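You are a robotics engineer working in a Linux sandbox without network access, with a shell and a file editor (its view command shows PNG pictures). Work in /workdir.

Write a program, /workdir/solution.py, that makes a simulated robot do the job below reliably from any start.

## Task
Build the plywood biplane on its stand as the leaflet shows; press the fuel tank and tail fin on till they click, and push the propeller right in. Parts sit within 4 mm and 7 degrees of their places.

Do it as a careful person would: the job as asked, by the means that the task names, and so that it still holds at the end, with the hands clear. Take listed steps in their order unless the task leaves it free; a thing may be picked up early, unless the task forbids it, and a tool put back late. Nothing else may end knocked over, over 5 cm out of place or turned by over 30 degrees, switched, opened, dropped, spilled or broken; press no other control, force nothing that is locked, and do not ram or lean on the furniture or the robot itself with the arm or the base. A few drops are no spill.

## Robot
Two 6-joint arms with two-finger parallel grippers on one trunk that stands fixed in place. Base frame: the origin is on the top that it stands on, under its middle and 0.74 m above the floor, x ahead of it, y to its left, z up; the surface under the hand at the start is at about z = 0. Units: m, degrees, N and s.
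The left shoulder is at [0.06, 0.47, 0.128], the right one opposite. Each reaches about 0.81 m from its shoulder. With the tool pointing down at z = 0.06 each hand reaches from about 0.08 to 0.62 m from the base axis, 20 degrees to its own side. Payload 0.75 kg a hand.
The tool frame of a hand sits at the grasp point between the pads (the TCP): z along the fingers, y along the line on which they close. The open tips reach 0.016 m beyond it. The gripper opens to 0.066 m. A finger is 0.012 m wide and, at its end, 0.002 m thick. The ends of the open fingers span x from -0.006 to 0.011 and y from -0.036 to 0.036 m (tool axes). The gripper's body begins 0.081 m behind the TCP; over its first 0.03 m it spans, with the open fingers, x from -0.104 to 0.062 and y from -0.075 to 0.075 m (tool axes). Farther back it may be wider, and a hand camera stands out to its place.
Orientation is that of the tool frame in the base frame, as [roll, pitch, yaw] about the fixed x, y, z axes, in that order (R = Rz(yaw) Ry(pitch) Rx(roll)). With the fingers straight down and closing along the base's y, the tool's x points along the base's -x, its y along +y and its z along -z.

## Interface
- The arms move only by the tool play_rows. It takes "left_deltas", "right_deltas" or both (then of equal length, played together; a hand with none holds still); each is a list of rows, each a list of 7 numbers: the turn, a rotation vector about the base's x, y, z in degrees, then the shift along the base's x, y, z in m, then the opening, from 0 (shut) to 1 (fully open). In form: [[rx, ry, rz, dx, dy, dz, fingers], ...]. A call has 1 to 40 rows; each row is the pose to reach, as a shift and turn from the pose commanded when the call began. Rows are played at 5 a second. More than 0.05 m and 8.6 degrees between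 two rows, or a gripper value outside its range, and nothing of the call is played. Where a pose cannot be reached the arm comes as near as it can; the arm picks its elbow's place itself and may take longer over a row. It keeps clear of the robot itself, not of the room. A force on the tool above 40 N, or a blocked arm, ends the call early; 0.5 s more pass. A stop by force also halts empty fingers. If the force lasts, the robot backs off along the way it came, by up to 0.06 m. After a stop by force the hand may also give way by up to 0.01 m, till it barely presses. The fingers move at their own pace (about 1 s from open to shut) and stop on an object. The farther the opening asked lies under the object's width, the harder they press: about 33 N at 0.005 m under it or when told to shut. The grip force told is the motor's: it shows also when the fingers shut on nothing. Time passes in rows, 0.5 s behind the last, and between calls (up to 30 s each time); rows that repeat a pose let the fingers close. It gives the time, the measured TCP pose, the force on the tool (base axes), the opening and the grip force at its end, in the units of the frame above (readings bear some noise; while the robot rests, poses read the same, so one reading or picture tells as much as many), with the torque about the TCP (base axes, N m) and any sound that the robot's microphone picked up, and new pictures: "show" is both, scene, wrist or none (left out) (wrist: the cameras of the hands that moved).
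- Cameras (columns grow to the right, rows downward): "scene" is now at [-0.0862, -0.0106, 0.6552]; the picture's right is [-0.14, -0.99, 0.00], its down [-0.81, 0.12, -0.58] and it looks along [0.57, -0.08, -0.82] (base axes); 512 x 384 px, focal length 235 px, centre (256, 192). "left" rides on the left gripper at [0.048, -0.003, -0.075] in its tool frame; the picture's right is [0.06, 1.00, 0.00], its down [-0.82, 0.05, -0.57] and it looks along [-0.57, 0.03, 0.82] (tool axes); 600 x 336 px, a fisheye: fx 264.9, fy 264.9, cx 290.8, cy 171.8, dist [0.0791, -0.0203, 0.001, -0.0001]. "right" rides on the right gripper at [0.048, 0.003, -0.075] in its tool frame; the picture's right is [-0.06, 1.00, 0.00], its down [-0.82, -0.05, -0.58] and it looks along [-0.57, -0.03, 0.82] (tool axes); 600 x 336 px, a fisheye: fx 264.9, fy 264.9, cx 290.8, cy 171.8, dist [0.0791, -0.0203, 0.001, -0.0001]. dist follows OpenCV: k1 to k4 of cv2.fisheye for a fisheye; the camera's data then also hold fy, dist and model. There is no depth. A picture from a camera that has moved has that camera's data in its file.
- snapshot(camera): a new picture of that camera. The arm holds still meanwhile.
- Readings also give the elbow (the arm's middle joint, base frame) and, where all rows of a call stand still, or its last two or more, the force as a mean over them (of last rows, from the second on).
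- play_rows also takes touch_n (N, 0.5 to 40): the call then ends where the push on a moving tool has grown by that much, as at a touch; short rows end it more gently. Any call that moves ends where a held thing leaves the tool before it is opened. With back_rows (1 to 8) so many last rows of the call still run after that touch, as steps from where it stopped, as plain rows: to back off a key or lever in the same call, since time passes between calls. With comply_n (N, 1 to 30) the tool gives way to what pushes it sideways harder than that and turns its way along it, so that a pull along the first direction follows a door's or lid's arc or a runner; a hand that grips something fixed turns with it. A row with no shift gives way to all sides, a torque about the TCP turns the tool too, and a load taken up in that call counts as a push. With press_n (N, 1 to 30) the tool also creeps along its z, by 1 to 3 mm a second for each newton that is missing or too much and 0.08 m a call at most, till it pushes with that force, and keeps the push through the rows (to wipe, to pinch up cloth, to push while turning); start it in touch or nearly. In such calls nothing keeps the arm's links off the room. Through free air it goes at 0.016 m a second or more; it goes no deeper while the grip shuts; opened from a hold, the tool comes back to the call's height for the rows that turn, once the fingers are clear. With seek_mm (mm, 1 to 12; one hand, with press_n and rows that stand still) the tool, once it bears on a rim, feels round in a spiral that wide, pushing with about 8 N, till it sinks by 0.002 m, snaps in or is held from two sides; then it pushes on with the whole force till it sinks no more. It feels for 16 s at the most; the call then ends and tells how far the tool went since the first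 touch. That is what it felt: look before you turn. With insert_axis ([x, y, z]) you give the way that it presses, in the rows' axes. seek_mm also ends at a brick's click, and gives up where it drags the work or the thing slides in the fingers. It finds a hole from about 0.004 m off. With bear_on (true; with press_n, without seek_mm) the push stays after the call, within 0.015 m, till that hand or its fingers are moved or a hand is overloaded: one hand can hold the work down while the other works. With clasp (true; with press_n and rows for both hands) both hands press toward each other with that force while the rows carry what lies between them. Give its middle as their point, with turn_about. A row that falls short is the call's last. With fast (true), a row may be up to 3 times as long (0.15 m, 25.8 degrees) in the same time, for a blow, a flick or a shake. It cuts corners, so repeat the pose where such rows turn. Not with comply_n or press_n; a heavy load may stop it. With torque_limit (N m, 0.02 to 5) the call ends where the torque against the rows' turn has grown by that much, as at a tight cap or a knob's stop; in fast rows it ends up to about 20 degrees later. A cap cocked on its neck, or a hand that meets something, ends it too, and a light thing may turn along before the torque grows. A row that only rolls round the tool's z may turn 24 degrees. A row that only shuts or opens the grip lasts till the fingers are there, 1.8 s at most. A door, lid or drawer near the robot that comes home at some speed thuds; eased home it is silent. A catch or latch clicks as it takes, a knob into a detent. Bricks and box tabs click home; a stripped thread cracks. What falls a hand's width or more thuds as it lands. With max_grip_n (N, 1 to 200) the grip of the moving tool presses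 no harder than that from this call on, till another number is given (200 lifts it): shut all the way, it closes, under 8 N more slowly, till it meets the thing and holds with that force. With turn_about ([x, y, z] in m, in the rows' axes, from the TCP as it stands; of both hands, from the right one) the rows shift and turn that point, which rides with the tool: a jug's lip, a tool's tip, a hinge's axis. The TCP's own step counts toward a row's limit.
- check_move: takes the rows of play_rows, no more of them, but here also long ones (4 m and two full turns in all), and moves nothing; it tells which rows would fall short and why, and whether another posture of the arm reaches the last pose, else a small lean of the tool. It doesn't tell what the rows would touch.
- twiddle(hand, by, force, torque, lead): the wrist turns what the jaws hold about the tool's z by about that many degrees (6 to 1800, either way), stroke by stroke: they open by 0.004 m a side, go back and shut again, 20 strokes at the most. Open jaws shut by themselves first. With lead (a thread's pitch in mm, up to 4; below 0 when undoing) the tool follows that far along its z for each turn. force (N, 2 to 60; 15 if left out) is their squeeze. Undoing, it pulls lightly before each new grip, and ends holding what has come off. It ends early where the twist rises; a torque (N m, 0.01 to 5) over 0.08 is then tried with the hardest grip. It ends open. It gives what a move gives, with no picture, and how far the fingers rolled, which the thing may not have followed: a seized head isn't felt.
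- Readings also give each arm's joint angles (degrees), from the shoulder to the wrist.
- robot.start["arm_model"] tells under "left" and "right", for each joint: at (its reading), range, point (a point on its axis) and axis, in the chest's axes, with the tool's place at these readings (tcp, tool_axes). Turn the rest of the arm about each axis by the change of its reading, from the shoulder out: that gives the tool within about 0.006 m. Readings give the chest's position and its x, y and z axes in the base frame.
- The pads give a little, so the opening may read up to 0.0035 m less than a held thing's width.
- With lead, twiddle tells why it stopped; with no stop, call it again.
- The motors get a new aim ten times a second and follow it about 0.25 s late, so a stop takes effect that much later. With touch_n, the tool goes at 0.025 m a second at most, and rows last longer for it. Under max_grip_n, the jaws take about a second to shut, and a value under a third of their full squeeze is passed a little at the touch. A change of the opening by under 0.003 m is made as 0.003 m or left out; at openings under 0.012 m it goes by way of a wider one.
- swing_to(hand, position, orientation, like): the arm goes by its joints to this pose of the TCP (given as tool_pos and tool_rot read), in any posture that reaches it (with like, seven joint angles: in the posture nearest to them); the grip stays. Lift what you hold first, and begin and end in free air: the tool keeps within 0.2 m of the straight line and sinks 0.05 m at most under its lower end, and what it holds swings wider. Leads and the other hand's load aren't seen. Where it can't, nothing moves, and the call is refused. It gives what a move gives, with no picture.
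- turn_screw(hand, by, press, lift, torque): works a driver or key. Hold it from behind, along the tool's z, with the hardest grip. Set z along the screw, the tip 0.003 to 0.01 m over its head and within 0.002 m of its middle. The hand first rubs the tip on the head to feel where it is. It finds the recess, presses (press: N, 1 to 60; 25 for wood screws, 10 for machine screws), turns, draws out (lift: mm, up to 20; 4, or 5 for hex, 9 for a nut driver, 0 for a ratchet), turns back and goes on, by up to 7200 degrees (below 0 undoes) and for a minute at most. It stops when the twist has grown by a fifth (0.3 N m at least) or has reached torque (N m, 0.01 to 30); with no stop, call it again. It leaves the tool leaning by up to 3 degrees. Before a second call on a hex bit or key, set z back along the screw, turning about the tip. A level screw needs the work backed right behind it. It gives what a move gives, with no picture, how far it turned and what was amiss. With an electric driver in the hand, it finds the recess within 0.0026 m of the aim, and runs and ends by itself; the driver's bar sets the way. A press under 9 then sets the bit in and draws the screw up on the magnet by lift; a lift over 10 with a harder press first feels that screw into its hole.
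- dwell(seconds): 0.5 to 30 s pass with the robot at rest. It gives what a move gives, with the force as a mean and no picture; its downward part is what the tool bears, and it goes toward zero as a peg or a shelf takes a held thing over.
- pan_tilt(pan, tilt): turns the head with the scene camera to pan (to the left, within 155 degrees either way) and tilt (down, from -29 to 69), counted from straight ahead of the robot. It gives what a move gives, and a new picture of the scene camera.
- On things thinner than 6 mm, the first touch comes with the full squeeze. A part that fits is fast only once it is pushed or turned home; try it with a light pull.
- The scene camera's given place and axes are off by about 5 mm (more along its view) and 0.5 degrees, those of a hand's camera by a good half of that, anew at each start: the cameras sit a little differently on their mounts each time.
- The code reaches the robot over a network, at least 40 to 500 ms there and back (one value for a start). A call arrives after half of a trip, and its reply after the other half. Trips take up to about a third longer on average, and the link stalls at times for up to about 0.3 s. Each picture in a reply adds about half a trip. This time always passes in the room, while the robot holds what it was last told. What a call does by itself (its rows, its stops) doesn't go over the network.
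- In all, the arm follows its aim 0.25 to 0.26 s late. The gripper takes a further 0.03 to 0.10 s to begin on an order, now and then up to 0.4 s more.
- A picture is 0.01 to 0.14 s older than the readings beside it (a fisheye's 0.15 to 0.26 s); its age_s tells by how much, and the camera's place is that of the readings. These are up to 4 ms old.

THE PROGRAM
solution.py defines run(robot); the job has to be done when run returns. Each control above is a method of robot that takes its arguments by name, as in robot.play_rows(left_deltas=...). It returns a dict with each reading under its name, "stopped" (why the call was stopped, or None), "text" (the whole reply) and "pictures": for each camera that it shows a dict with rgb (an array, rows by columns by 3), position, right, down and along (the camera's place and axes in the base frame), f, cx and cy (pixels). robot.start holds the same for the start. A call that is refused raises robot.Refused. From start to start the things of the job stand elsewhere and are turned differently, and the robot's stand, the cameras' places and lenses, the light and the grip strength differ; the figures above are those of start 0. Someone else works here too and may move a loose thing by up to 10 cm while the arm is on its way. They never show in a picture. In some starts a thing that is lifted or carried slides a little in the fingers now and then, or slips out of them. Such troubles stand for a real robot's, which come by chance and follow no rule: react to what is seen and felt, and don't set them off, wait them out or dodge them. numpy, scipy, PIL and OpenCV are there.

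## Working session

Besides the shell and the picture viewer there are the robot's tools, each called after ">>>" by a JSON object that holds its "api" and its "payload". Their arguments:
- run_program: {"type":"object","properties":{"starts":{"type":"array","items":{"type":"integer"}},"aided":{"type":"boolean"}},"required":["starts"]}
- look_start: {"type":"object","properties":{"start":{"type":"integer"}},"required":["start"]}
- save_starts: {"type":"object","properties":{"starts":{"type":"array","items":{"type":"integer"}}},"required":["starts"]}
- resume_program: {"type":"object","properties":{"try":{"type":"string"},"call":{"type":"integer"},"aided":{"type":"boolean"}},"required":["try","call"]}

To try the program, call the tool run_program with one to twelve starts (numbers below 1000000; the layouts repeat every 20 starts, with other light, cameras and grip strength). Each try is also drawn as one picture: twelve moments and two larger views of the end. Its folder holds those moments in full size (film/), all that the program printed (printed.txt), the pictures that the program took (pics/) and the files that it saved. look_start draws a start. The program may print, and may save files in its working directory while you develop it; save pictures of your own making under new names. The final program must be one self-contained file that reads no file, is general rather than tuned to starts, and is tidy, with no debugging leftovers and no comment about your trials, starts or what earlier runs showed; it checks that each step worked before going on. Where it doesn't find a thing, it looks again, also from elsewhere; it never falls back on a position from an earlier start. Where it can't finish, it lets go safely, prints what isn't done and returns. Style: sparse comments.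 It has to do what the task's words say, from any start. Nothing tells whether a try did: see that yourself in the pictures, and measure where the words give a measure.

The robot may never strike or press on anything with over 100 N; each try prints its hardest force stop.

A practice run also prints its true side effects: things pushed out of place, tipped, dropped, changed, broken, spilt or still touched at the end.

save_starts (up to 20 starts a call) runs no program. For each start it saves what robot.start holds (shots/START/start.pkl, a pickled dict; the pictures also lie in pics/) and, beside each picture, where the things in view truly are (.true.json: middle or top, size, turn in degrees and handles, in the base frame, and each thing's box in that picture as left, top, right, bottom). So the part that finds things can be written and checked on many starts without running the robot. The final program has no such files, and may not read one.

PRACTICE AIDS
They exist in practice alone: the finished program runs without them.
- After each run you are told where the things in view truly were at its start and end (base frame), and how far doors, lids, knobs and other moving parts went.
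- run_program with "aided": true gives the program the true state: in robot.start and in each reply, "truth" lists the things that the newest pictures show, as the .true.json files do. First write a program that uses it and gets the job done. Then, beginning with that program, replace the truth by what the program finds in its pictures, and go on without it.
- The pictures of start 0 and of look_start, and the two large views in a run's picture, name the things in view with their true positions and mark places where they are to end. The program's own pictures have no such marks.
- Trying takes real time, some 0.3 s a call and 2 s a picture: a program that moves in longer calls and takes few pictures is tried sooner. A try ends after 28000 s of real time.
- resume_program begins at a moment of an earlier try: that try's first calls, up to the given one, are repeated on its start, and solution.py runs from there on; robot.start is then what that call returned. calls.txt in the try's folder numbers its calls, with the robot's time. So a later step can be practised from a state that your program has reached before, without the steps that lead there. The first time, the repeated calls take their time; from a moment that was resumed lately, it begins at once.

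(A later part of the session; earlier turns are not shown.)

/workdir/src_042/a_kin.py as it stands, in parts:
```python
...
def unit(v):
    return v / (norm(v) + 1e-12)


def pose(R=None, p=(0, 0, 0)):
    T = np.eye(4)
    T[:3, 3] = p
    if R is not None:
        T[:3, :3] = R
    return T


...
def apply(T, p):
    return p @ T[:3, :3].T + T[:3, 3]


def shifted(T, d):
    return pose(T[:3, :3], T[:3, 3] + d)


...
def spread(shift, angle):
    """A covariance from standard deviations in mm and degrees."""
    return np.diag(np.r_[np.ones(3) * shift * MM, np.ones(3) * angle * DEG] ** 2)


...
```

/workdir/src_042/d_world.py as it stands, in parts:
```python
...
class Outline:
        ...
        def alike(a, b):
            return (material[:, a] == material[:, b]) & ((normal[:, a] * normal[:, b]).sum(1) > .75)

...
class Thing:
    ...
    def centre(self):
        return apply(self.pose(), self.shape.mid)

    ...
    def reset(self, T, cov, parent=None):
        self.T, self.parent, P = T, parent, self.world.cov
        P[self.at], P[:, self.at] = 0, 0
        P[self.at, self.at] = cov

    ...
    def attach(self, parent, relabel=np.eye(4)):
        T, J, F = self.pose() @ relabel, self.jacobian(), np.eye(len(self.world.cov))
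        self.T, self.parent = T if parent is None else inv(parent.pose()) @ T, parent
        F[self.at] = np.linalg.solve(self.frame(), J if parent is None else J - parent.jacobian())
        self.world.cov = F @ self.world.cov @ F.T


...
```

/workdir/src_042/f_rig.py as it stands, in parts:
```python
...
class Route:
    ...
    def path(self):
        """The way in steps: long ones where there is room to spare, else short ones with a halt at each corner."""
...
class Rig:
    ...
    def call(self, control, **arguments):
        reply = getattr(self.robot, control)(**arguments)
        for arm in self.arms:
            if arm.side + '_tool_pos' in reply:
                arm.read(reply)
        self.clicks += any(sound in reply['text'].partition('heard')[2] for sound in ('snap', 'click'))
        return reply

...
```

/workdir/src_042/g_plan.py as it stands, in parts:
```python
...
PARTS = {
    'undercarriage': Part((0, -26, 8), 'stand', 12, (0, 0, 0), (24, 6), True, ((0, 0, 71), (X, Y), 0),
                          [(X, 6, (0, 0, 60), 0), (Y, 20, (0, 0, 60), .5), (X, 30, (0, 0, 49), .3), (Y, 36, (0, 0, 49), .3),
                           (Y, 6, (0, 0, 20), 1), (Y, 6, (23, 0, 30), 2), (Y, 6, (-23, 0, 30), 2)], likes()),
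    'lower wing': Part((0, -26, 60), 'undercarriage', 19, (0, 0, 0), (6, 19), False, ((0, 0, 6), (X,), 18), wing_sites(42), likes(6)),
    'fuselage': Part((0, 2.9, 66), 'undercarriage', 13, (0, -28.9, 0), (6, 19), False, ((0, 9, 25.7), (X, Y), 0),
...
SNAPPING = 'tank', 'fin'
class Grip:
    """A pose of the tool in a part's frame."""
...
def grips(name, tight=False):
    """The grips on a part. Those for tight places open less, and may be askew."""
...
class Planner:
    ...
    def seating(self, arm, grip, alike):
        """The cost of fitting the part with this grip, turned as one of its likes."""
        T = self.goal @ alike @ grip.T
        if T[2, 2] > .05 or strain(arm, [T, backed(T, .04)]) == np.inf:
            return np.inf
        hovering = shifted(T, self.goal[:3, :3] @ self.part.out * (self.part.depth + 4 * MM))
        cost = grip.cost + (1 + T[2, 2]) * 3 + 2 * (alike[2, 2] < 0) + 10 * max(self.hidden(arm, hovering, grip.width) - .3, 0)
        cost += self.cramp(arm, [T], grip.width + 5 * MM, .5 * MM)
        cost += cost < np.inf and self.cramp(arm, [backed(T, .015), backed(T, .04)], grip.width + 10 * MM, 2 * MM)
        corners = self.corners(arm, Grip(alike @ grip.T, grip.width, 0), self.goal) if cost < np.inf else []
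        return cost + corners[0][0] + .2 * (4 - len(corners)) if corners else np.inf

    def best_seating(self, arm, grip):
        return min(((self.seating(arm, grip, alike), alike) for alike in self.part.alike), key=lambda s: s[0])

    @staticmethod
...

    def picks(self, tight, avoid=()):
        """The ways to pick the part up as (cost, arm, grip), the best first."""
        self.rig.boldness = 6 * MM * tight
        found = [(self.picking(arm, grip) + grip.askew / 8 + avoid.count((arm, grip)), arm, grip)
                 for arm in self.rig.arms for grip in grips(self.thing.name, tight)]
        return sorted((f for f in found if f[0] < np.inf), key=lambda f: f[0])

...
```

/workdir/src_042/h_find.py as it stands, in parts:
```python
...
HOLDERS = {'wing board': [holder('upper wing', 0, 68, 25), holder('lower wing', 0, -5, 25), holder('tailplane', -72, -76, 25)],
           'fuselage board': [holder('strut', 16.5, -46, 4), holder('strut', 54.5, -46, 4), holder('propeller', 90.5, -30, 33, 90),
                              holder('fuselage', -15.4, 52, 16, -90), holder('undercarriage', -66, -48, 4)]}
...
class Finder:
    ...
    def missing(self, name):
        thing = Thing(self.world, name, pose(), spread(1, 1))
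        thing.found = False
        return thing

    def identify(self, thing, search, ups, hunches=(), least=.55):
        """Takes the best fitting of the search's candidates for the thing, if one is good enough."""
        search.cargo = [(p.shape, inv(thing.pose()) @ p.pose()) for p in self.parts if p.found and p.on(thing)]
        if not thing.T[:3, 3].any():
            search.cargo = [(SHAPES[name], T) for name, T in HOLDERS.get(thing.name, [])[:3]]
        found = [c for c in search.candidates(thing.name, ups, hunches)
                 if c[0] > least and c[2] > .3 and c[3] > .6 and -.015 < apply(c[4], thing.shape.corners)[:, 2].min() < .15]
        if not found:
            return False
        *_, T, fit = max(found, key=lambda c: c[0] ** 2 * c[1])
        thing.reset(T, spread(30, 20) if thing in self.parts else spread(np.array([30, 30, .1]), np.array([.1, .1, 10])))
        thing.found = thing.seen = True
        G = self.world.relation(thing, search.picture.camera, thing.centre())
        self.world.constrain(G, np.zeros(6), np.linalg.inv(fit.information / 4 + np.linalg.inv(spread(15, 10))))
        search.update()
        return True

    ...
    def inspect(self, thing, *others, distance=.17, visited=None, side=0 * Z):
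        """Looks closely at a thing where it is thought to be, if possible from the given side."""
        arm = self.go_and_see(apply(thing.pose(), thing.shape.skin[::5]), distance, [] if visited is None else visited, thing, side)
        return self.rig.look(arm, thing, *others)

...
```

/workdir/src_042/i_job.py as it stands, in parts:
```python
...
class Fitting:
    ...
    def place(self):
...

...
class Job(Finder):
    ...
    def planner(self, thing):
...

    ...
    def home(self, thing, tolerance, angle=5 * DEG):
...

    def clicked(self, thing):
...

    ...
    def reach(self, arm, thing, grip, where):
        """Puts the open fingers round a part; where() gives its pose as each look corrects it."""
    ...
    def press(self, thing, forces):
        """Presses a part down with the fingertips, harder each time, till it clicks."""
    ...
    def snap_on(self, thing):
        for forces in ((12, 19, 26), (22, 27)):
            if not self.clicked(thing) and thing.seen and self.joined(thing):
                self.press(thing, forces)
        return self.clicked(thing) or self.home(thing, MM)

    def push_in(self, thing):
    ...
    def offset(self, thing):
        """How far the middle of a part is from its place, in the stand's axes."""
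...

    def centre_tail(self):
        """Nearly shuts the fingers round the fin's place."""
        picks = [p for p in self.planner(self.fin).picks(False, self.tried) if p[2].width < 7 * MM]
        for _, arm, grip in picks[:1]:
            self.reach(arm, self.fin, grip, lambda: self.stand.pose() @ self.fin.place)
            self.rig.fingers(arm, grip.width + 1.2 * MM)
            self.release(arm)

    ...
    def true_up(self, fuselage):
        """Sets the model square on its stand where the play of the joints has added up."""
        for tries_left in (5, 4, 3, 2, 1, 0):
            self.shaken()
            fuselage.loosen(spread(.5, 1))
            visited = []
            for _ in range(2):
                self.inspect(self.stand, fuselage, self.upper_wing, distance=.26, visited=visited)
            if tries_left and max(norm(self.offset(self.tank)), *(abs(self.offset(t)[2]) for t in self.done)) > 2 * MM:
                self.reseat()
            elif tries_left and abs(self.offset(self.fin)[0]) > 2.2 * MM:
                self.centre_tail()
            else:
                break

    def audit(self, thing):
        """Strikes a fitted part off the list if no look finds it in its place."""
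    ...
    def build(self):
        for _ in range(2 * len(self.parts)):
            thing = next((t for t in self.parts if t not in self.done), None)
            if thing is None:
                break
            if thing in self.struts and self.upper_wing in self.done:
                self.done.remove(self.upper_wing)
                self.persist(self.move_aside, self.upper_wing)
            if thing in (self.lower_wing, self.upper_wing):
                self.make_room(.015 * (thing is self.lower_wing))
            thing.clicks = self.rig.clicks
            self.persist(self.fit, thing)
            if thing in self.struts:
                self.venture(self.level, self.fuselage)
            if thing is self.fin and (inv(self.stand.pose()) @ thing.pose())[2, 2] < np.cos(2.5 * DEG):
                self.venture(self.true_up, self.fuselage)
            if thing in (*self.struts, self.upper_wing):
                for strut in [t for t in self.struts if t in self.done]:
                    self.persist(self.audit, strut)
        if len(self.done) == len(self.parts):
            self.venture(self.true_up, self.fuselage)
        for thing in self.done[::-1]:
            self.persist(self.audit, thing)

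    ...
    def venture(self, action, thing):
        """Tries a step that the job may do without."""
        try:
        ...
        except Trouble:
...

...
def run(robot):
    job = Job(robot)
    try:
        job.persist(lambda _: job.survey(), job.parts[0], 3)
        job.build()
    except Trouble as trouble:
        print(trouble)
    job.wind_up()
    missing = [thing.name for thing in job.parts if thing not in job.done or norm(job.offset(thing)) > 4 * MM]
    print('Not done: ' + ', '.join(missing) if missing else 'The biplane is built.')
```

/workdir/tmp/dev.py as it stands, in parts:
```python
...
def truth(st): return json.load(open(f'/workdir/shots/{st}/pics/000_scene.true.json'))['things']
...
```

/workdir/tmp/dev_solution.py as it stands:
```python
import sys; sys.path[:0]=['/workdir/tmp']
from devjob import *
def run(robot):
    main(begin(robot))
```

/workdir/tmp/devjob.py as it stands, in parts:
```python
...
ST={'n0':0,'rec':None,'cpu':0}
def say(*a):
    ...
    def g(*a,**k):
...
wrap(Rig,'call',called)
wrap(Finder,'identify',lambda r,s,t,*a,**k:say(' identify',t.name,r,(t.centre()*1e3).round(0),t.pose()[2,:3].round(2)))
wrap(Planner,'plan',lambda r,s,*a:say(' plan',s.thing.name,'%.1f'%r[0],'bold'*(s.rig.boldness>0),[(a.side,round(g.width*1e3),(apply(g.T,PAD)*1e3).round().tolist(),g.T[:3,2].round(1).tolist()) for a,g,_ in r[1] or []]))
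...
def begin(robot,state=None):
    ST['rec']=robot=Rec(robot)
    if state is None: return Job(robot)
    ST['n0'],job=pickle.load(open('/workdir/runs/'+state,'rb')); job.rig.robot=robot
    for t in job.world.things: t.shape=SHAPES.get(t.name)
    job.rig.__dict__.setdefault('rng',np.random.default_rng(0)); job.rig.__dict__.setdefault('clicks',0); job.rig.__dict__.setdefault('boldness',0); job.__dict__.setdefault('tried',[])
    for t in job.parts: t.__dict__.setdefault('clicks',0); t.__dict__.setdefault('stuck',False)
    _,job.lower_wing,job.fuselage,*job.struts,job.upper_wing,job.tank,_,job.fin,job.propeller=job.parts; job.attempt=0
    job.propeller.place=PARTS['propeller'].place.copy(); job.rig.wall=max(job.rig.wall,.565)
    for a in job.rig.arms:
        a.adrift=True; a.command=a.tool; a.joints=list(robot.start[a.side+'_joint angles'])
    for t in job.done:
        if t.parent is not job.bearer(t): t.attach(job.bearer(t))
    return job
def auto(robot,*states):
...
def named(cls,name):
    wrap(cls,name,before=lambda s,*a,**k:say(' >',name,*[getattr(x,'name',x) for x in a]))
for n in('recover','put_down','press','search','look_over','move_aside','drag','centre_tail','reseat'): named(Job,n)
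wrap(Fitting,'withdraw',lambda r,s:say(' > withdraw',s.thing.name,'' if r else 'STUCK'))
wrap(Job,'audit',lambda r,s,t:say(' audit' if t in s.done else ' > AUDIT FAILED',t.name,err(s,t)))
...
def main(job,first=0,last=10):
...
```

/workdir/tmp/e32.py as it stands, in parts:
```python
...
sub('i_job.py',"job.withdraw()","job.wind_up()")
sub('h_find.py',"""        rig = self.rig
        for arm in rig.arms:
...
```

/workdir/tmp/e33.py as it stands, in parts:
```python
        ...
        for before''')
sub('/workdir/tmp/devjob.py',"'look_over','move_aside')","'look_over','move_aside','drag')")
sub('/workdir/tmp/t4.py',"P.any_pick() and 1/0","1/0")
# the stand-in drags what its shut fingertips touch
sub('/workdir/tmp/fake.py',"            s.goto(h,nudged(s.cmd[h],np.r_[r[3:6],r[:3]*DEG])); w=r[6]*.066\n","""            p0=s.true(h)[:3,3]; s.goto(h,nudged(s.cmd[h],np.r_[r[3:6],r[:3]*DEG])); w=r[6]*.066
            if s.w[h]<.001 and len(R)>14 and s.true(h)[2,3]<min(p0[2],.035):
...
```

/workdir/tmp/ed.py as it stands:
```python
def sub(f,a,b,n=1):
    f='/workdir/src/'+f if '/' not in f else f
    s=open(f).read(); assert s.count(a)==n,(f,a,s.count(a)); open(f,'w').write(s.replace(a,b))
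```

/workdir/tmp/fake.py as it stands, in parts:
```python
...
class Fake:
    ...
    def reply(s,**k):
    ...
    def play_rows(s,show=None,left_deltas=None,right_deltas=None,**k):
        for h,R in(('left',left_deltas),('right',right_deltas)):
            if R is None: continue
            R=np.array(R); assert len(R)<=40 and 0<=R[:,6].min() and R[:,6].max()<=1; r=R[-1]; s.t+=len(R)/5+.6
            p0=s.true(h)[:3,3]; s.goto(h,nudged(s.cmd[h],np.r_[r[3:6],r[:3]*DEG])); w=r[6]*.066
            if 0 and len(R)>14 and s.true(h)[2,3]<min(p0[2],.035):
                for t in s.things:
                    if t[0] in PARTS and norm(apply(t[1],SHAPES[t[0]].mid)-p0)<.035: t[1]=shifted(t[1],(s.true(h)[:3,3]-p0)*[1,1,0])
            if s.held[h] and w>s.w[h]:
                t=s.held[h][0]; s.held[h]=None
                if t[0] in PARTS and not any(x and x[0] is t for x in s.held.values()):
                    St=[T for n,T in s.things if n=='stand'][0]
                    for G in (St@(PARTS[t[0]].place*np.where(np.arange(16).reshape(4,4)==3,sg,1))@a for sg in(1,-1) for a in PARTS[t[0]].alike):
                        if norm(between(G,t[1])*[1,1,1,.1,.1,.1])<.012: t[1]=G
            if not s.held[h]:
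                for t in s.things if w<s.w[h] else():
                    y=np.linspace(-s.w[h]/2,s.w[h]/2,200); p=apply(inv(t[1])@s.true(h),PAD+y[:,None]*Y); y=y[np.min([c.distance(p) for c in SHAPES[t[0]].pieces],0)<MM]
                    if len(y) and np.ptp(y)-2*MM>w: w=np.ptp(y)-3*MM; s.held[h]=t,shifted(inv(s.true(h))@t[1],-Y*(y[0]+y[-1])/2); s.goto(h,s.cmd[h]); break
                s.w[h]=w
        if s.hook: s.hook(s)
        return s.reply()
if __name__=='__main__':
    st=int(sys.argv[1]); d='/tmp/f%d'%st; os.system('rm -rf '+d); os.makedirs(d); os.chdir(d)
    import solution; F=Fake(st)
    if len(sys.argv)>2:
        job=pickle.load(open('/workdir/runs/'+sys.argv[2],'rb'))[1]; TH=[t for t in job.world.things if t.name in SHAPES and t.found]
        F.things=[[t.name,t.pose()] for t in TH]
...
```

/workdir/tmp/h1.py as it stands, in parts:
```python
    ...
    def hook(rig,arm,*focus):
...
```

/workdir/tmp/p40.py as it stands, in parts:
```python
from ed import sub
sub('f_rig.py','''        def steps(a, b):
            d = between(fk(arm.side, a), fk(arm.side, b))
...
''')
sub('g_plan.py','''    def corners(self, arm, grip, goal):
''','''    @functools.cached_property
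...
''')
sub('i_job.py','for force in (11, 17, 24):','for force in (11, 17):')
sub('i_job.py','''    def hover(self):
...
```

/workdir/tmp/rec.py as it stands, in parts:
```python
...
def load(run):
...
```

```bash
cd /workdir; for r in 035_start128 038_start188 042_start228 026_start35 035_start135 036_start155 037_start175 042_start235; do echo $r; grep -E 'identify tank|plan tank|took tank|DONE tank' runs/$r/log.txt | cut -c1-170; done; python3 - <<'E'
import sys; sys.path[:0]=['/workdir/src','/workdir/tmp']
from dev import *
for st in range(20):
    T=truth(st); print(st,[(t['name'][:6],np.round(np.array(t['centre'])*1e3).astype(int).tolist(),t['yaw'],t['tilt']) for t in T if t['name'] in('fuel tank',) or 'wing b' in t['name'] or 'board' in t['name']])
E
```

```text
035_start128
41 0  identify tank True [278. 165.  13.] [-1.    0.06 -0.02]
250 0  plan tank 7.7  [('left', 36, [0.0, 0.0, 4.0], [1.0, 0.0, -0.3]), ('right', 20, [0.0, 0.0, 4.0], [0.0, 0.0, 1.0])]
258 534  took tank w 34.8 [-0.6 -0.  -0.3  0.   0.1 -0.1]
260 0  plan tank 6.8  [('left', 36, [1.0, 0.0, 4.0], [1.0, -0.0, -0.3]), ('right', 20, [0.0, 0.0, 4.0], [0.0, 0.0, 1.0])]
270 562  took tank w 18.9 [-0.   0.6 -0.  -0.1  0.2 -0.1]
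275 0  plan tank 2.6  [('right', 20, [0.0, 0.0, 4.0], [0.0, -0.0, 1.0])]
298 0 DONE tank [-0.4  0.   0.6  0.6 -0.3  0. ] clicks 1
038_start188
41 0  identify tank True [279. 164.  10.] [-1.    0.01 -0.04]
254 0  plan tank 7.7  [('left', 36, [0.0, 0.0, 4.0], [1.0, 0.0, -0.3]), ('right', 20, [0.0, 0.0, 4.0], [0.0, 0.0, 1.0])]
262 580  took tank w 34.9 [-0.4  0.  -0.6 -0.1  0.1 -0. ]
264 0  plan tank 7.2  [('left', 36, [1.0, 0.0, 5.0], [1.0, -0.0, -0.3]), ('right', 20, [0.0, 0.0, 4.0], [0.0, 0.0, 1.0])]
275 616  took tank w 18.9 [ 0.   0.1  0.  -0.1 -0.2 -0.1]
280 0  plan tank 2.8  [('right', 20, [0.0, -0.0, 5.0], [-0.0, 0.0, 1.0])]
322 0 DONE tank [-0.6 -0.6  0.5  0.5 -0.1  0.2] clicks 1
042_start228
41 0  identify tank False [0. 0. 6.] [0. 0. 1.]
41 0  identify tank True [278. 166.  13.] [-1.    0.09  0.03]
260 0  plan tank 7.4  [('left', 36, [0.0, 0.0, 4.0], [1.0, 0.0, -0.3]), ('right', 20, [0.0, 0.0, 4.0], [0.0, 0.0, 1.0])]
269 581  took tank w 34.8 [-0.4 -0.  -0.3 -0.2  0.2  0.2]
271 0  plan tank 7.2  [('left', 36, [1.0, 0.0, 5.0], [1.0, -0.0, -0.3]), ('right', 20, [0.0, 0.0, 4.0], [0.0, 0.0, 1.0])]
281 612  took tank w 18.9 [ 0.  -1.2 -0.8  0.1 -0.1  0.1]
286 0  plan tank 2.6  [('right', 20, [0.0, -1.0, 4.0], [0.0, -0.0, 1.0])]
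313 0 DONE tank [ 0.3 -1.   0.9  0.7  0.1  0.2] clicks 1
026_start35
17 0  identify tank True [157. 167.  25.] [ 0.09 -1.   -0.01]
262 0  plan tank 2.9  [('left', 20, [0.0, 0.0, 8.0], [0.0, 0.5, -0.9])]
270 537  took tank w 18.8 [ 0.   0.5 -0.2  0.4  0.1  0.1]
272 0  plan tank 1.6  [('left', 20, [-0.0, 0.0, 8.0], [0.0, 0.5, -0.9])]
298 0 DONE tank [-0.1 -0.1  1.2 -0.4  0.   0.3] clicks 1
035_start135
27 0  identify tank True [155. 164.  33.] [-0.9   0.42  0.09]
30 0  identify tank True [158. 173.  19.] [ 0.04 -1.   -0.  ]
32 0  identify tank True [164. 171.   8.] [-0.48  0.62  0.62]
34 0  identify tank True [128. 163.  27.] [-0.8  -0.6   0.01]
39 0  identify tank True [158. 173.  19.] [ 0.01 -1.    0.01]
312 0  plan tank 3.0  [('left', 20, [0.0, 0.0, 8.0], [0.0, 0.5, -0.9])]
320 693  took tank w 18.7 [ 0.  -0.5  0.7  0.2  0.1  0.2]
322 0  plan tank 1.3  [('left', 20, [-0.0, -0.0, 10.0], [-0.0, 0.5, -0.9])]
346 0 DONE tank [-0.3 -0.8  0.9 -0.1  0.2  0.6] clicks 1
036_start155
27 0  identify tank True [156. 168.  23.] [ 0.07 -1.   -0.  ]
266 0  plan tank 2.9  [('left', 20, [0.0, 0.0, 8.0], [0.0, 0.5, -0.9])]
274 549  took tank w 18.9 [ 0.   0.4 -0.   0.3  0.   0.1]
276 0  plan tank 1.6  [('left', 20, [-0.0, 0.0, 8.0], [-0.0, 0.5, -0.9])]
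300 0 DONE tank [-0.5 -0.9  1.3 -0.4 -0.   0.4] clicks 1
037_start175
27 0  identify tank True [153. 151.  47.] [ 0.31 -0.95 -0.1 ]
31 0  identify tank True [158. 172.  19.] [-0. -1.  0.]
259 0  plan tank 5.3  [('left', 20, [0.0, 0.0, 8.0], [0.0, 0.9, 0.5]), ('right', 36, [0.0, 0.0, 8.0], [0.0, 0.0, -1.0])]
269 582  took tank w 18.9 [ 0.  -0.6 -0.8 -0.1  0.2  0.2]
271 0  plan tank 5.3  [('left', 20, [0.0, 0.0, 7.0], [-0.0, 0.9, 0.5]), ('right', 36, [0.0, 0.0, 8.0], [0.0, 0.0, -1.0])]
281 614  took tank w 34.9 [ 0.5 -0.  -0.3  0.1 -0.1 -0.1]
286 0  plan tank 0.9  [('right', 36, [1.0, 0.0, 8.0], [0.0, 0.0, -1.0])]
306 0 DONE tank [-0.2 -0.7  0.8  0.2 -0.1 -0.4] clicks 1
042_start235
27 0  identify tank True [156. 171.  20.] [-0.91  0.39  0.12]
274 0  identify tank True [157. 168.  22.] [ 0.07 -1.    0.  ]
276 0  plan tank 2.9  [('left', 20, [0.0, 0.0, 8.0], [0.0, 0.5, -0.9])]
285 574  took tank w 18.8 [ 0.   0.8 -0.2  0.4 -0.   0.1]
287 0  plan tank 1.6  [('left', 20, [-0.0, 1.0, 9.0], [-0.0, 0.5, -0.9])]
311 0 DONE tank [-0.3 -0.8  1.4 -0.7 -0.4  1.3] clicks 1
0 [('fuel t', [135, 202, 7], 89.0, 0), ('wing p', [281, 263, 13], -91.0, 0), ('fusela', [293, -363, 25], -93.0, 0)]
1 [('fuel t', [194, 308, 7], 14.0, 0), ('wing p', [335, 355, 13], -94.0, 0), ('fusela', [350, -224, 25], -83.0, 0)]
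2 [('fuel t', [168, 298, 15], -94.0, 33), ('wing p', [286, 391, 13], -93.0, 0), ('fusela', [270, -255, 25], -88.0, 0)]
3 [('fuel t', [157, 367, 7], 52.0, 0), ('wing p', [274, 343, 13], -108.0, 0), ('fusela', [287, -261, 25], -91.0, 0)]
4 [('fuel t', [222, 154, 23], 4.0, 0), ('wing p', [296, 180, 13], -86.0, 0), ('fusela', [304, -355, 25], -86.0, 0)]
5 [('fuel t', [274, 211, 23], -106.0, 0), ('fusela', [343, -297, 25], -95.0, 0), ('wing p', [346, 300, 13], -91.0, 0)]
6 [('fuel t', [189, 376, 7], 151.0, 0), ('fusela', [326, -219, 25], -74.0, 0), ('wing p', [337, 325, 13], -94.0, 0)]
7 [('fuel t', [191, 330, 7], 93.0, 0), ('wing p', [338, 363, 13], -85.0, 0), ('fusela', [349, -248, 25], -93.0, 0)]
8 [('fuel t', [277, 158, 10], 87.0, 90), ('wing p', [323, 302, 13], -94.0, 0), ('fusela', [324, -278, 25], -87.0, 0)]
9 [('fuel t', [359, 67, 7], 67.0, 0), ('fusela', [325, -349, 25], -93.0, 0), ('wing p', [278, 276, 13], -66.0, 0)]
10 [('fuel t', [161, 301, 7], 143.0, 0), ('fusela', [348, -351, 25], -91.0, 0), ('wing p', [332, 207, 13], -95.0, 0)]
11 [('fuel t', [110, 300, 7], -13.0, 0), ('fusela', [286, -339, 25], -89.0, 0), ('wing p', [283, 279, 13], -89.0, 0)]
12 [('fuel t', [197, 368, 7], -17.0, 0), ('fusela', [340, -244, 25], -87.0, 0), ('wing p', [341, 332, 13], -92.0, 0)]
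13 [('fuel t', [131, 131, 7], -84.0, 0), ('wing p', [280, 259, 13], -84.0, 0), ('fusela', [303, -345, 25], -85.0, 0)]
14 [('fuel t', [178, 278, 7], 63.0, 0), ('fusela', [350, -221, 25], -91.0, 0), ('wing p', [344, 333, 13], -82.0, 0)]
15 [('fuel t', [159, 171, 18], 98.0, 90), ('wing p', [269, 243, 13], -85.0, 0), ('fusela', [286, -311, 25], -98.0, 0)]
16 [('fuel t', [232, 356, 23], 11.0, 0), ('fusela', [320, -191, 25], -94.0, 0), ('wing p', [302, 392, 13], -79.0, 0)]
17 [('fuel t', [192, 434, 7], -108.0, 0), ('fusela', [361, -192, 25], -88.0, 0), ('wing p', [333, 439, 13], -90.0, 0)]
18 [('fuel t', [292, 261, 7], 53.0, 0), ('fusela', [351, -167, 25], -92.0, 0), ('wing p', [339, 434, 13], -79.0, 0)]
19 [('fuel t', [214, 152, 16], 87.0, 42), ('fusela', [336, -343, 25], -88.0, 0), ('wing p', [274, 261, 13], -58.0, 0)]
```

```bash
cd /workdir/tmp && python3 - <<'E'
from ed import sub
sub('f_rig.py',"""        self.clicks += any(sound in reply['text'].partition('heard')[2] for sound in ('snap', 'click'))
""","""        heard = reply['text'].partition('heard')[2].partition('\\n')[0]
        self.clicks += heard.count('snap') + heard.count('click') - heard.count('pop')
""")
sub('g_plan.py',"+ 2 * (alike[2, 2] < 0) + 10 * max(","+ 10 * max(")
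sub('g_plan.py',"""        return min(((self.seating(arm, grip, alike), alike) for alike in self.part.alike), key=lambda s: s[0])
""","""        # A part is kept the way up that it came; the tank clicks no other way.
        flip = np.inf if self.thing.name in SNAPPING else 20 * self.thing.sided
        return min(((self.seating(arm, grip, alike) + (flip if alike[2, 2] < 0 else 0), alike) for alike in self.part.alike), key=lambda s: s[0])
""")
sub('g_plan.py',"""    def picks(self, tight, avoid=()):""","""    def picks(self, tight, avoid=(), among=None):""")
sub('g_plan.py',"""for arm in self.rig.arms for grip in grips(self.thing.name, tight)]""","""for arm in self.rig.arms for grip in among or grips(self.thing.name, tight)]""")
sub('h_find.py',"""        thing.found = False
        return thing

""","""        thing.found, thing.sided = False, True
        return thing

    def right_way_up(self, thing, T):
        \"\"\"Of the poses that look alike, the one with the top up or, as after tipping off a board, outward.\"\"\"
        outward = min((T[:3, 3] - self.furniture[name].centre() for name in HOLDERS), key=norm) * [1, 1, 0]
        T = max((T @ alike for alike in PARTS[thing.name].alike), key=lambda T: T[:3, 2] @ (Z + .3 * unit(outward)))
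        thing.sided = T[2, 2] > .5
        return T

""")
sub('h_find.py',"""        thing.reset(T, spread(30, 20) if thing in self.parts else spread(np.array([30, 30, .1]), np.array([.1, .1, 10])))
""","""        if thing in self.parts:
            thing.reset(self.right_way_up(thing, T), spread(30, 20))
        else:
            thing.reset(T, spread(np.array([30, 30, .1]), np.array([.1, .1, 10])))
""")
sub('i_job.py',"""        return self.clicked(thing) or self.home(thing, MM)
""","""        if thing is self.tank and not self.clicked(thing) and self.home(thing, 2 * MM):
            # Right down without a click, it is upside down.
            thing.attach(thing.parent, PARTS['tank'].alike[1])
        return self.clicked(thing)

    def secure(self, thing):
        \"\"\"Presses a part on again if one has been heard to come undone.\"\"\"
        if self.rig.clicks < len(SNAPPING):
            thing.clicks = self.rig.clicks
            self.inspect(thing, self.fuselage)
            self.press(thing, (12, 19, 26))
""")
sub('i_job.py','''    def centre_tail(self):
        """Nearly shuts the fingers round the fin's place."""
        picks = [p for p in self.planner(self.fin).picks(False, self.tried) if p[2].width < 7 * MM]
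        for _, arm, grip in picks[:1]:
            self.reach(arm, self.fin, grip, lambda: self.stand.pose() @ self.fin.place)
''','''    def centre(self, thing, among):
        """Nearly shuts the fingers, in one of these grips, round the place where a part belongs."""
        for _, arm, grip in self.planner(thing).picks(False, self.tried, among)[:1]:
            self.reach(arm, thing, grip, lambda: self.stand.pose() @ thing.place)
''')
sub('i_job.py','''            elif tries_left and abs(self.offset(self.fin)[0]) > 2.2 * MM:
                self.centre_tail()
''','''            elif tries_left and abs(self.offset(self.fin)[0]) > 2.2 * MM:
                self.centre(self.fin, [grip for grip in grips('fin') if grip.width < 7 * MM])
            elif tries_left and max(abs(self.offset(strut)[1]) for strut in self.struts) > 2.2 * MM:
                middle = [grip for grip in grips('upper wing') if norm(apply(grip.T, PAD)) < MM]
                self.centre(self.upper_wing, [Grip(shifted(grip.T, x * X), grip.width, 0) for grip in middle for x in (-.092, .092)])
''')
sub('i_job.py',"""            self.venture(self.true_up, self.fuselage)
        for thing in self.done[::-1]:""","""            self.venture(self.true_up, self.fuselage)
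            for thing in self.fin, self.tank:
                self.venture(self.secure, thing)
        for thing in self.done[::-1]:""")
sub('i_job.py',"""norm(job.offset(thing)) > 4 * MM]
""","""norm(job.offset(thing)) > 4 * MM]
    missing += ['a click'] * (job.rig.clicks < len(SNAPPING))
""")
sub('/workdir/tmp/devjob.py',"'centre_tail','reseat'): named(Job,n)","'reseat'): named(Job,n)\nwrap(Job,'centre',before=lambda s,t,a:say(' > centre',t.name,len(a)))")
sub('/workdir/tmp/devjob.py',"t.__dict__.setdefault('stuck',False)","t.__dict__.setdefault('stuck',False); t.__dict__.setdefault('sided',True)")
sub('/workdir/tmp/devjob.py',"t.pose()[2,:3].round(2)))","t.pose()[2,:3].round(2),'z',t.pose()[:3,2].round(1)))")
E
cd /workdir; python3 - <<'E'
import sys; sys.path[:0]=['/workdir/src']
from i_job import *
print([a.round(3).tolist() for a in PARTS['tank'].alike][:2])
m=[g for g in grips('upper wing') if norm(apply(g.T,PAD))<MM]; print(len(m))
E
```

```text
[[[1.0, 0.0, 0.0, 0.0], [0.0, 1.0, 0.0, 0.0], [0.0, 0.0, 1.0, 0.0], [0.0, 0.0, 0.0, 1.0]], [[-1.0, 0.0, 0.0, 0.0], [0.0, 1.0, 0.0, 0.0], [-0.0, 0.0, -1.0, 0.013], [0.0, 0.0, 0.0, 1.0]]]
24
```

```bash
cd /workdir; grep -h saved runs/038_start186/log.txt | sed -n 7,8p; grep -h saved runs/042_start239/log.txt | tail -1;  grep -h saved runs/042_start234/log.txt | tail -2; grep -h saved runs/034_start105/log.txt | tail -1
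cat > solution.py <<'E'
import sys; sys.path[:0]=['/workdir/tmp']
from devjob import *
def run(robot):
    job=auto(robot,'038_start186/state_7.pkl','042_start239/state_10.pkl','042_start234/state_10.pkl','034_start105/state_10.pkl')
    if len(job.done)==7: job.done.pop()
    elif job.rig.clicks==2 and ST['n0']==pickle.load(open('/workdir/runs/042_start234/state_10.pkl','rb'))[0]: job.rig.clicks=1
    main(job)
E
export OMP_NUM_THREADS=1; cp solution.py tmp/stub_r.py; cp tmp/dev_solution.py solution.py; (time timeout 560 python3 tmp/fake.py 7) 2>&1 | tail -5; cp tmp/stub_r.py solution.py; grep -E 'TROUBLE| > ' /tmp/f7/log.txt | head
```

```text
252 0 saved 6 call 252
332 0 saved 7 call 332
481 0 saved 10 call 481
333 0 saved 9 call 333
370 0 saved 10 call 370
520 0 saved 10 call 520
done 6

real	2m26.611s
user	2m19.137s
sys	0m2.264s
23 0  > search tank
29 0  > search fin
253 0  > press tank (12, 19, 26)
268 0  > press tank (22, 27)
281 0  TROUBLE the tank is not home
281 0  > recover tank
293 534  TROUBLE the fingers did not close on the tank
293 534  > recover tank
307 554  TROUBLE the fingers did not close on the tank
307 554  > recover tank
```

```bash
cd /workdir/tmp && python3 - <<'E'
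from ed import sub
sub('/workdir/tmp/fake.py',"""        if s.hook: s.hook(s)
        return s.reply()""","""        if s.hook: s.hook(s)
        r=s.reply(); St=[T for n,T in s.things if n=='stand'][0]
        for t in s.things:
            if t[0] in SNAPPING and t[0] not in s.snapped and norm((inv(St@PARTS[t[0]].place)@t[1])[:3,3])<.004: s.snapped=s.snapped+(t[0],); r['text']='heard: snap\\n'
        return r
    snapped=()""")
E
cd /workdir
```

```text
(no output)
```

>>> {"api": "resume_program", "payload": {"try": "038_start186", "call": 332}}

```text
start 186: the program ran to its end; ended at 1290 s after 217 calls; force stops 0; side effects: none; picture: runs/043_start186/film.png
truly, at the start (base frame, m): biplane stand middle [0.301, 0.059, 0.041], turned -69.0 degrees; undercarriage middle [0.055, -0.098, 0.036], turned 94.0 degrees; lower wing middle [0.332, 0.326, 0.028], turned -94.0 degrees; fuselage middle [0.372, -0.19, 0.051], turned -164.0 degrees; wing strut middle [0.286, -0.246, 0.036], turned -74.0 degrees; wing strut middle [0.296, -0.283, 0.036], turned -74.0 degrees; upper wing middle [0.405, 0.321, 0.028], turned -94.0 degrees; tailplane middle [0.266, 0.402, 0.028], turned -94.0 degrees; propeller middle [0.321, -0.314, 0.043], turned 16.0 degrees; fuel tank middle [0.189, 0.376, 0.007], turned 151.0 degrees; tail fin middle [0.196, 0.222, 0.009], turned -152.0 degrees; wing parts board middle [0.337, 0.325, 0.013], turned -94.0 degrees; fuselage parts board middle [0.326, -0.219, 0.025], turned -74.0 degrees; biplane leaflet middle [0.598, 0.067, 0.133], turned -95.0 degrees
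truly, at the end (base frame, m): biplane stand middle [0.3, 0.054, 0.041], turned -69.0 degrees; undercarriage middle [0.275, 0.044, 0.043], turned -69.0 degrees; lower wing middle [0.275, 0.044, 0.063], turned -69.0 degrees; fuselage middle [0.302, 0.055, 0.101], turned -68.0 degrees; wing strut middle [0.303, -0.028, 0.092], turned -69.0 degrees; wing strut middle [0.247, 0.117, 0.092], turned -69.0 degrees; upper wing middle [0.276, 0.044, 0.121], turned -69.0 degrees; tailplane middle [0.366, 0.081, 0.095], turned -68.0 degrees; propeller middle [0.229, 0.026, 0.086], turned -67.0 degrees; fuel tank middle [0.275, 0.044, 0.131], turned 112.0 degrees; tail fin middle [0.367, 0.082, 0.12], turned -68.0 degrees; wing parts board middle [0.337, 0.325, 0.013], turned -94.0 degrees; fuselage parts board middle [0.326, -0.219, 0.025], turned -75.0 degrees; biplane leaflet middle [0.598, 0.067, 0.133], turned -95.0 degrees
done 10
```

>>> {"api": "resume_program", "payload": {"try": "042_start239", "call": 481}}

```text
start 239: the program ran to its end; ended at 1293 s after 49 calls; force stops 0; side effects: none; picture: runs/044_start239/film.png
truly, at the start (base frame, m): biplane stand middle [0.278, -0.049, 0.041], turned 89.0 degrees; undercarriage middle [0.116, -0.16, 0.036], turned 63.0 degrees; lower wing middle [0.27, 0.259, 0.028], turned -58.0 degrees; fuselage middle [0.177, -0.342, 0.035], turned -178.0 degrees; wing strut middle [0.29, -0.36, 0.036], turned -88.0 degrees; wing strut middle [0.291, -0.398, 0.036], turned -88.0 degrees; upper wing middle [0.332, 0.298, 0.028], turned -58.0 degrees; tailplane middle [0.172, 0.282, 0.028], turned -58.0 degrees; propeller middle [0.308, -0.434, 0.043], turned 2.0 degrees; fuel tank middle [0.214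, 0.152, 0.016], turned 87.0 degrees; tail fin middle [0.208, 0.118, 0.006], turned 121.0 degrees; wing parts board middle [0.274, 0.261, 0.013], turned -58.0 degrees; fuselage parts board middle [0.336, -0.343, 0.025], turned -88.0 degrees; biplane leaflet middle [0.616, -0.034, 0.133], turned -88.0 degrees
truly, at the end (base frame, m): biplane stand middle [0.277, -0.054, 0.041], turned 87.0 degrees; undercarriage middle [0.303, -0.056, 0.043], turned -93.0 degrees; lower wing middle [0.303, -0.056, 0.063], turned 86.0 degrees; fuselage middle [0.275, -0.055, 0.101], turned 88.0 degrees; wing strut middle [0.308, 0.022, 0.092], turned -94.0 degrees; wing strut middle [0.299, -0.133, 0.092], turned -94.0 degrees; upper wing middle [0.304, -0.056, 0.121], turned -93.0 degrees; tailplane middle [0.207, -0.052, 0.095], turned 88.0 degrees; propeller middle [0.353, -0.058, 0.086], turned 86.0 degrees; fuel tank middle [0.303, -0.056, 0.131], turned 88.0 degrees; tail fin middle [0.205, -0.052, 0.12], turned 88.0 degrees; fuselage parts board middle [0.335, -0.343, 0.025], turned -89.0 degrees; wing parts board middle [0.274, 0.261, 0.013], turned -58.0 degrees; biplane leaflet middle [0.616, -0.034, 0.133], turned -88.0 degrees
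done 10
```

>>> {"api": "resume_program", "payload": {"try": "042_start234", "call": 370}}

```text
start 234: the program ran to its end; ended at 883 s after 36 calls; force stops 0; side effects: none; picture: runs/045_start234/film.png
truly, at the start (base frame, m): biplane stand middle [0.344, 0.059, 0.041], turned 41.0 degrees; undercarriage middle [0.303, -0.155, 0.04], turned -91.0 degrees; lower wing middle [0.339, 0.333, 0.028], turned -82.0 degrees; fuselage middle [0.402, -0.206, 0.051], turned 179.0 degrees; wing strut middle [0.304, -0.237, 0.036], turned -91.0 degrees; wing strut middle [0.303, -0.275, 0.036], turned -91.0 degrees; upper wing middle [0.411, 0.343, 0.028], turned -82.0 degrees; tailplane middle [0.258, 0.394, 0.028], turned -82.0 degrees; propeller middle [0.319, -0.311, 0.043], turned -1.0 degrees; fuel tank middle [0.178, 0.278, 0.007], turned 63.0 degrees; tail fin middle [0.175, 0.191, 0.006], turned 135.0 degrees; wing parts board middle [0.344, 0.333, 0.013], turned -82.0 degrees; fuselage parts board middle [0.35, -0.221, 0.025], turned -91.0 degrees; biplane leaflet middle [0.596, 0.09, 0.133], turned -83.0 degrees
truly, at the end (base frame, m): biplane stand middle [0.343, 0.057, 0.041], turned 41.0 degrees; undercarriage middle [0.36, 0.037, 0.043], turned -140.0 degrees; lower wing middle [0.36, 0.037, 0.063], turned -139.0 degrees; fuselage middle [0.342, 0.059, 0.101], turned 39.0 degrees; wing strut middle [0.419, 0.087, 0.092], turned 41.0 degrees; wing strut middle [0.301, -0.014, 0.092], turned -140.0 degrees; upper wing middle [0.36, 0.037, 0.121], turned -139.0 degrees; tailplane middle [0.299, 0.112, 0.095], turned 39.0 degrees; propeller middle [0.392, -0.002, 0.086], turned 40.0 degrees; fuel tank middle [0.36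, 0.037, 0.131], turned 40.0 degrees; tail fin middle [0.297, 0.113, 0.12], turned 40.0 degrees; wing parts board middle [0.344, 0.333, 0.013], turned -82.0 degrees; fuselage parts board middle [0.349, -0.222, 0.025], turned -91.0 degrees; biplane leaflet middle [0.596, 0.09, 0.133], turned -83.0 degrees
done 10
```

```bash
cd /workdir; for r in runs/043_* runs/044_* runs/045_*; do echo "== $r"; grep -E 'TROUBLE| > |!!|plan tank|DONE|offsets|END' $r/log.txt | cut -c1-220; done
```

```text
== runs/043_start186
335 0  > press tank (12, 19, 26)
350 0  > press tank (22, 27)
364 0  TROUBLE the tank is not home
364 0  > recover tank
367 0  plan tank 6.3  [('left', 36, [0.0, 0.0, 4.0], [-0.0, 0.0, 1.0]), ('right', 20, [0.0, 0.0, 8.0], [0.0, 0.3, -1.0])]
377 0  plan tank 6.3  [('left', 36, [-0.0, -0.0, 3.0], [-0.0, 0.0, 1.0]), ('right', 20, [0.0, 0.0, 8.0], [0.0, 0.3, -1.0])]
394 0  plan tank 1.4  [('right', 20, [0.0, -1.0, 8.0], [-0.0, 0.3, -1.0])]
409 954   !! play_rows heard: snap
414 0 DONE tank [-0.2 -0.3  0.6  0.3 -0.2  1. ] clicks 1
448 0 DONE tailplane [-0.8 -0.3  1.   0.1  0.2  0.1] clicks 1
498 1166   !! play_rows heard: snap
503 0 DONE fin [ 3.7  0.9  2.   0.3 -0.1 -2.1] clicks 2
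537 0 DONE propeller [ 1.4  0.1 -0.6  0.8 -1.1  1.5] clicks 2
539 0   offsets st[ 0.6 -0.  -0. ] up[ 0.6 -0.  -0.1] ta[ 0.6 -0.2  0.2] ta[-1.3 -0.   0.4] fi[-1.3 -0.2  0.6] pr[ 1.5 -0.3 -0.8]
543 0   offsets st[ 0.3  0.1 -0.1] up[ 0.5 -0.  -0.1] ta[ 0.5 -0.2  0.2] ta[-1.3  0.1  0.4] fi[-1.3 -0.1  0.7] pr[ 1.4 -0.4 -0.7]
549 1290 END 10 un[ 0.2  0.2 -0.2] lo[ 0.4  0.2 -0.2] fu[-0.2  0.  -0.1] st[ 0.2 -0.2 -0.1] st[ 0.4 -0.  -0.3] up[ 0.6  0.2 -0.2] ta[0.5 0.1 0.2] ta[-1.4  0.2  0.3] fi[-1.5 -0.   0.7] pr[ 1.3 -0.4 -0.6]
== runs/044_start239
484 0   offsets st[0.2 3.5 0.3] up[ 0.   0.2 -0.3] ta[ 0.   0.2 -0.1] ta[ 4.1  0.2 -0.1] fi[ 4.1 -0.2  0.3] pr[-2.2 -0.  -0.6]
489 0   offsets st[ 0.2  3.9 -0.2] up[-0.4 -0.  -0.1] ta[-0.3 -0.3  0.1] ta[ 3.9 -0.3  0.3] fi[ 3.9 -0.4  0.5] pr[-2.6 -0.4 -0.3]
489 0  > centre fin 52
503 0   offsets st[-0.2  3.7 -0.1] up[-0.8  0.1 -0.2] ta[-0.7 -0.2  0.1] ta[ 1.  -0.   0.7] fi[1.1 0.  0.7] pr[-1.4 -0.1 -0.4]
506 0   offsets st[-0.3  3.4 -0.3] up[-0.8 -0.2 -0.3] ta[-0.7 -0.4  0. ] ta[ 1.  -0.2  0.3] fi[ 1.  -0.1  0.5] pr[-1.5 -0.4 -0.4]
506 0  > centre upper wing 48
519 0   offsets st[-0.8  1.3 -0.9] up[-0.7 -0.6  0. ] ta[-0.6 -0.6  0.1] ta[-2.2 -0.8  0.6] fi[-2.3 -0.8  0.9] pr[ 1.1 -1.3 -1. ]
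522 0   offsets st[-0.4  1.  -1. ] up[-0.7 -0.5 -0.1] ta[-0.7 -0.4  0.2] ta[-1.8 -0.6  0.2] fi[-2.  -0.6  0.5] pr[ 0.8 -1.2 -0.8]
530 1293 END 10 un[-0.2 -0.2 -0.3] lo[-0.3 -0.3 -0.3] fu[-0.8 -0.3  0. ] st[-0.3 -1.3  0.1] st[-0.2  0.8 -0.8] up[-0.5 -0.4 -0.1] ta[-0.5 -0.3  0.2] ta[-1.7 -0.5  0.3] fi[-1.8 -0.6  0.7] pr[-0.  -1.  -0.4]
== runs/045_start234
376 0   offsets st[-0.3 -0.2 -0.4] up[-0.4  0.1 -0.4] ta[-0.4 -0.1  0.1] ta[2.  0.3 0.5] fi[1.9 0.2 1.9] pr[-1.6  0.4 -0.9]
379 0   offsets st[-0.4 -0.1 -0.4] up[-0.5  0.  -0.3] ta[-0.7 -0.1  0.2] ta[ 1.9 -0.   0.1] fi[ 1.7 -0.   1.5] pr[-1.7 -0.3 -0.4]
382 0  > press fin (12, 19, 26)
389 833   !! play_rows heard: snap
406 883 END 10 un[-0.3 -0.1 -0.1] lo[-0.2 -0.3 -0.4] fu[ 0.3 -0.2 -0.1] st[-0.6 -0.7 -0.3] st[-0.4 -0.6 -0.3] up[-0.4 -0.2 -0.3] ta[-0.3 -0.2  0. ] ta[ 1.8 -0.3  0.3] fi[ 1.7 -0.5  0.5] pr[-1.2 -0.6 -0.7]
```

```bash
cd /workdir; cp tmp/dev_solution.py solution.py; cp -r src src_046
```

```text
(no output)
```

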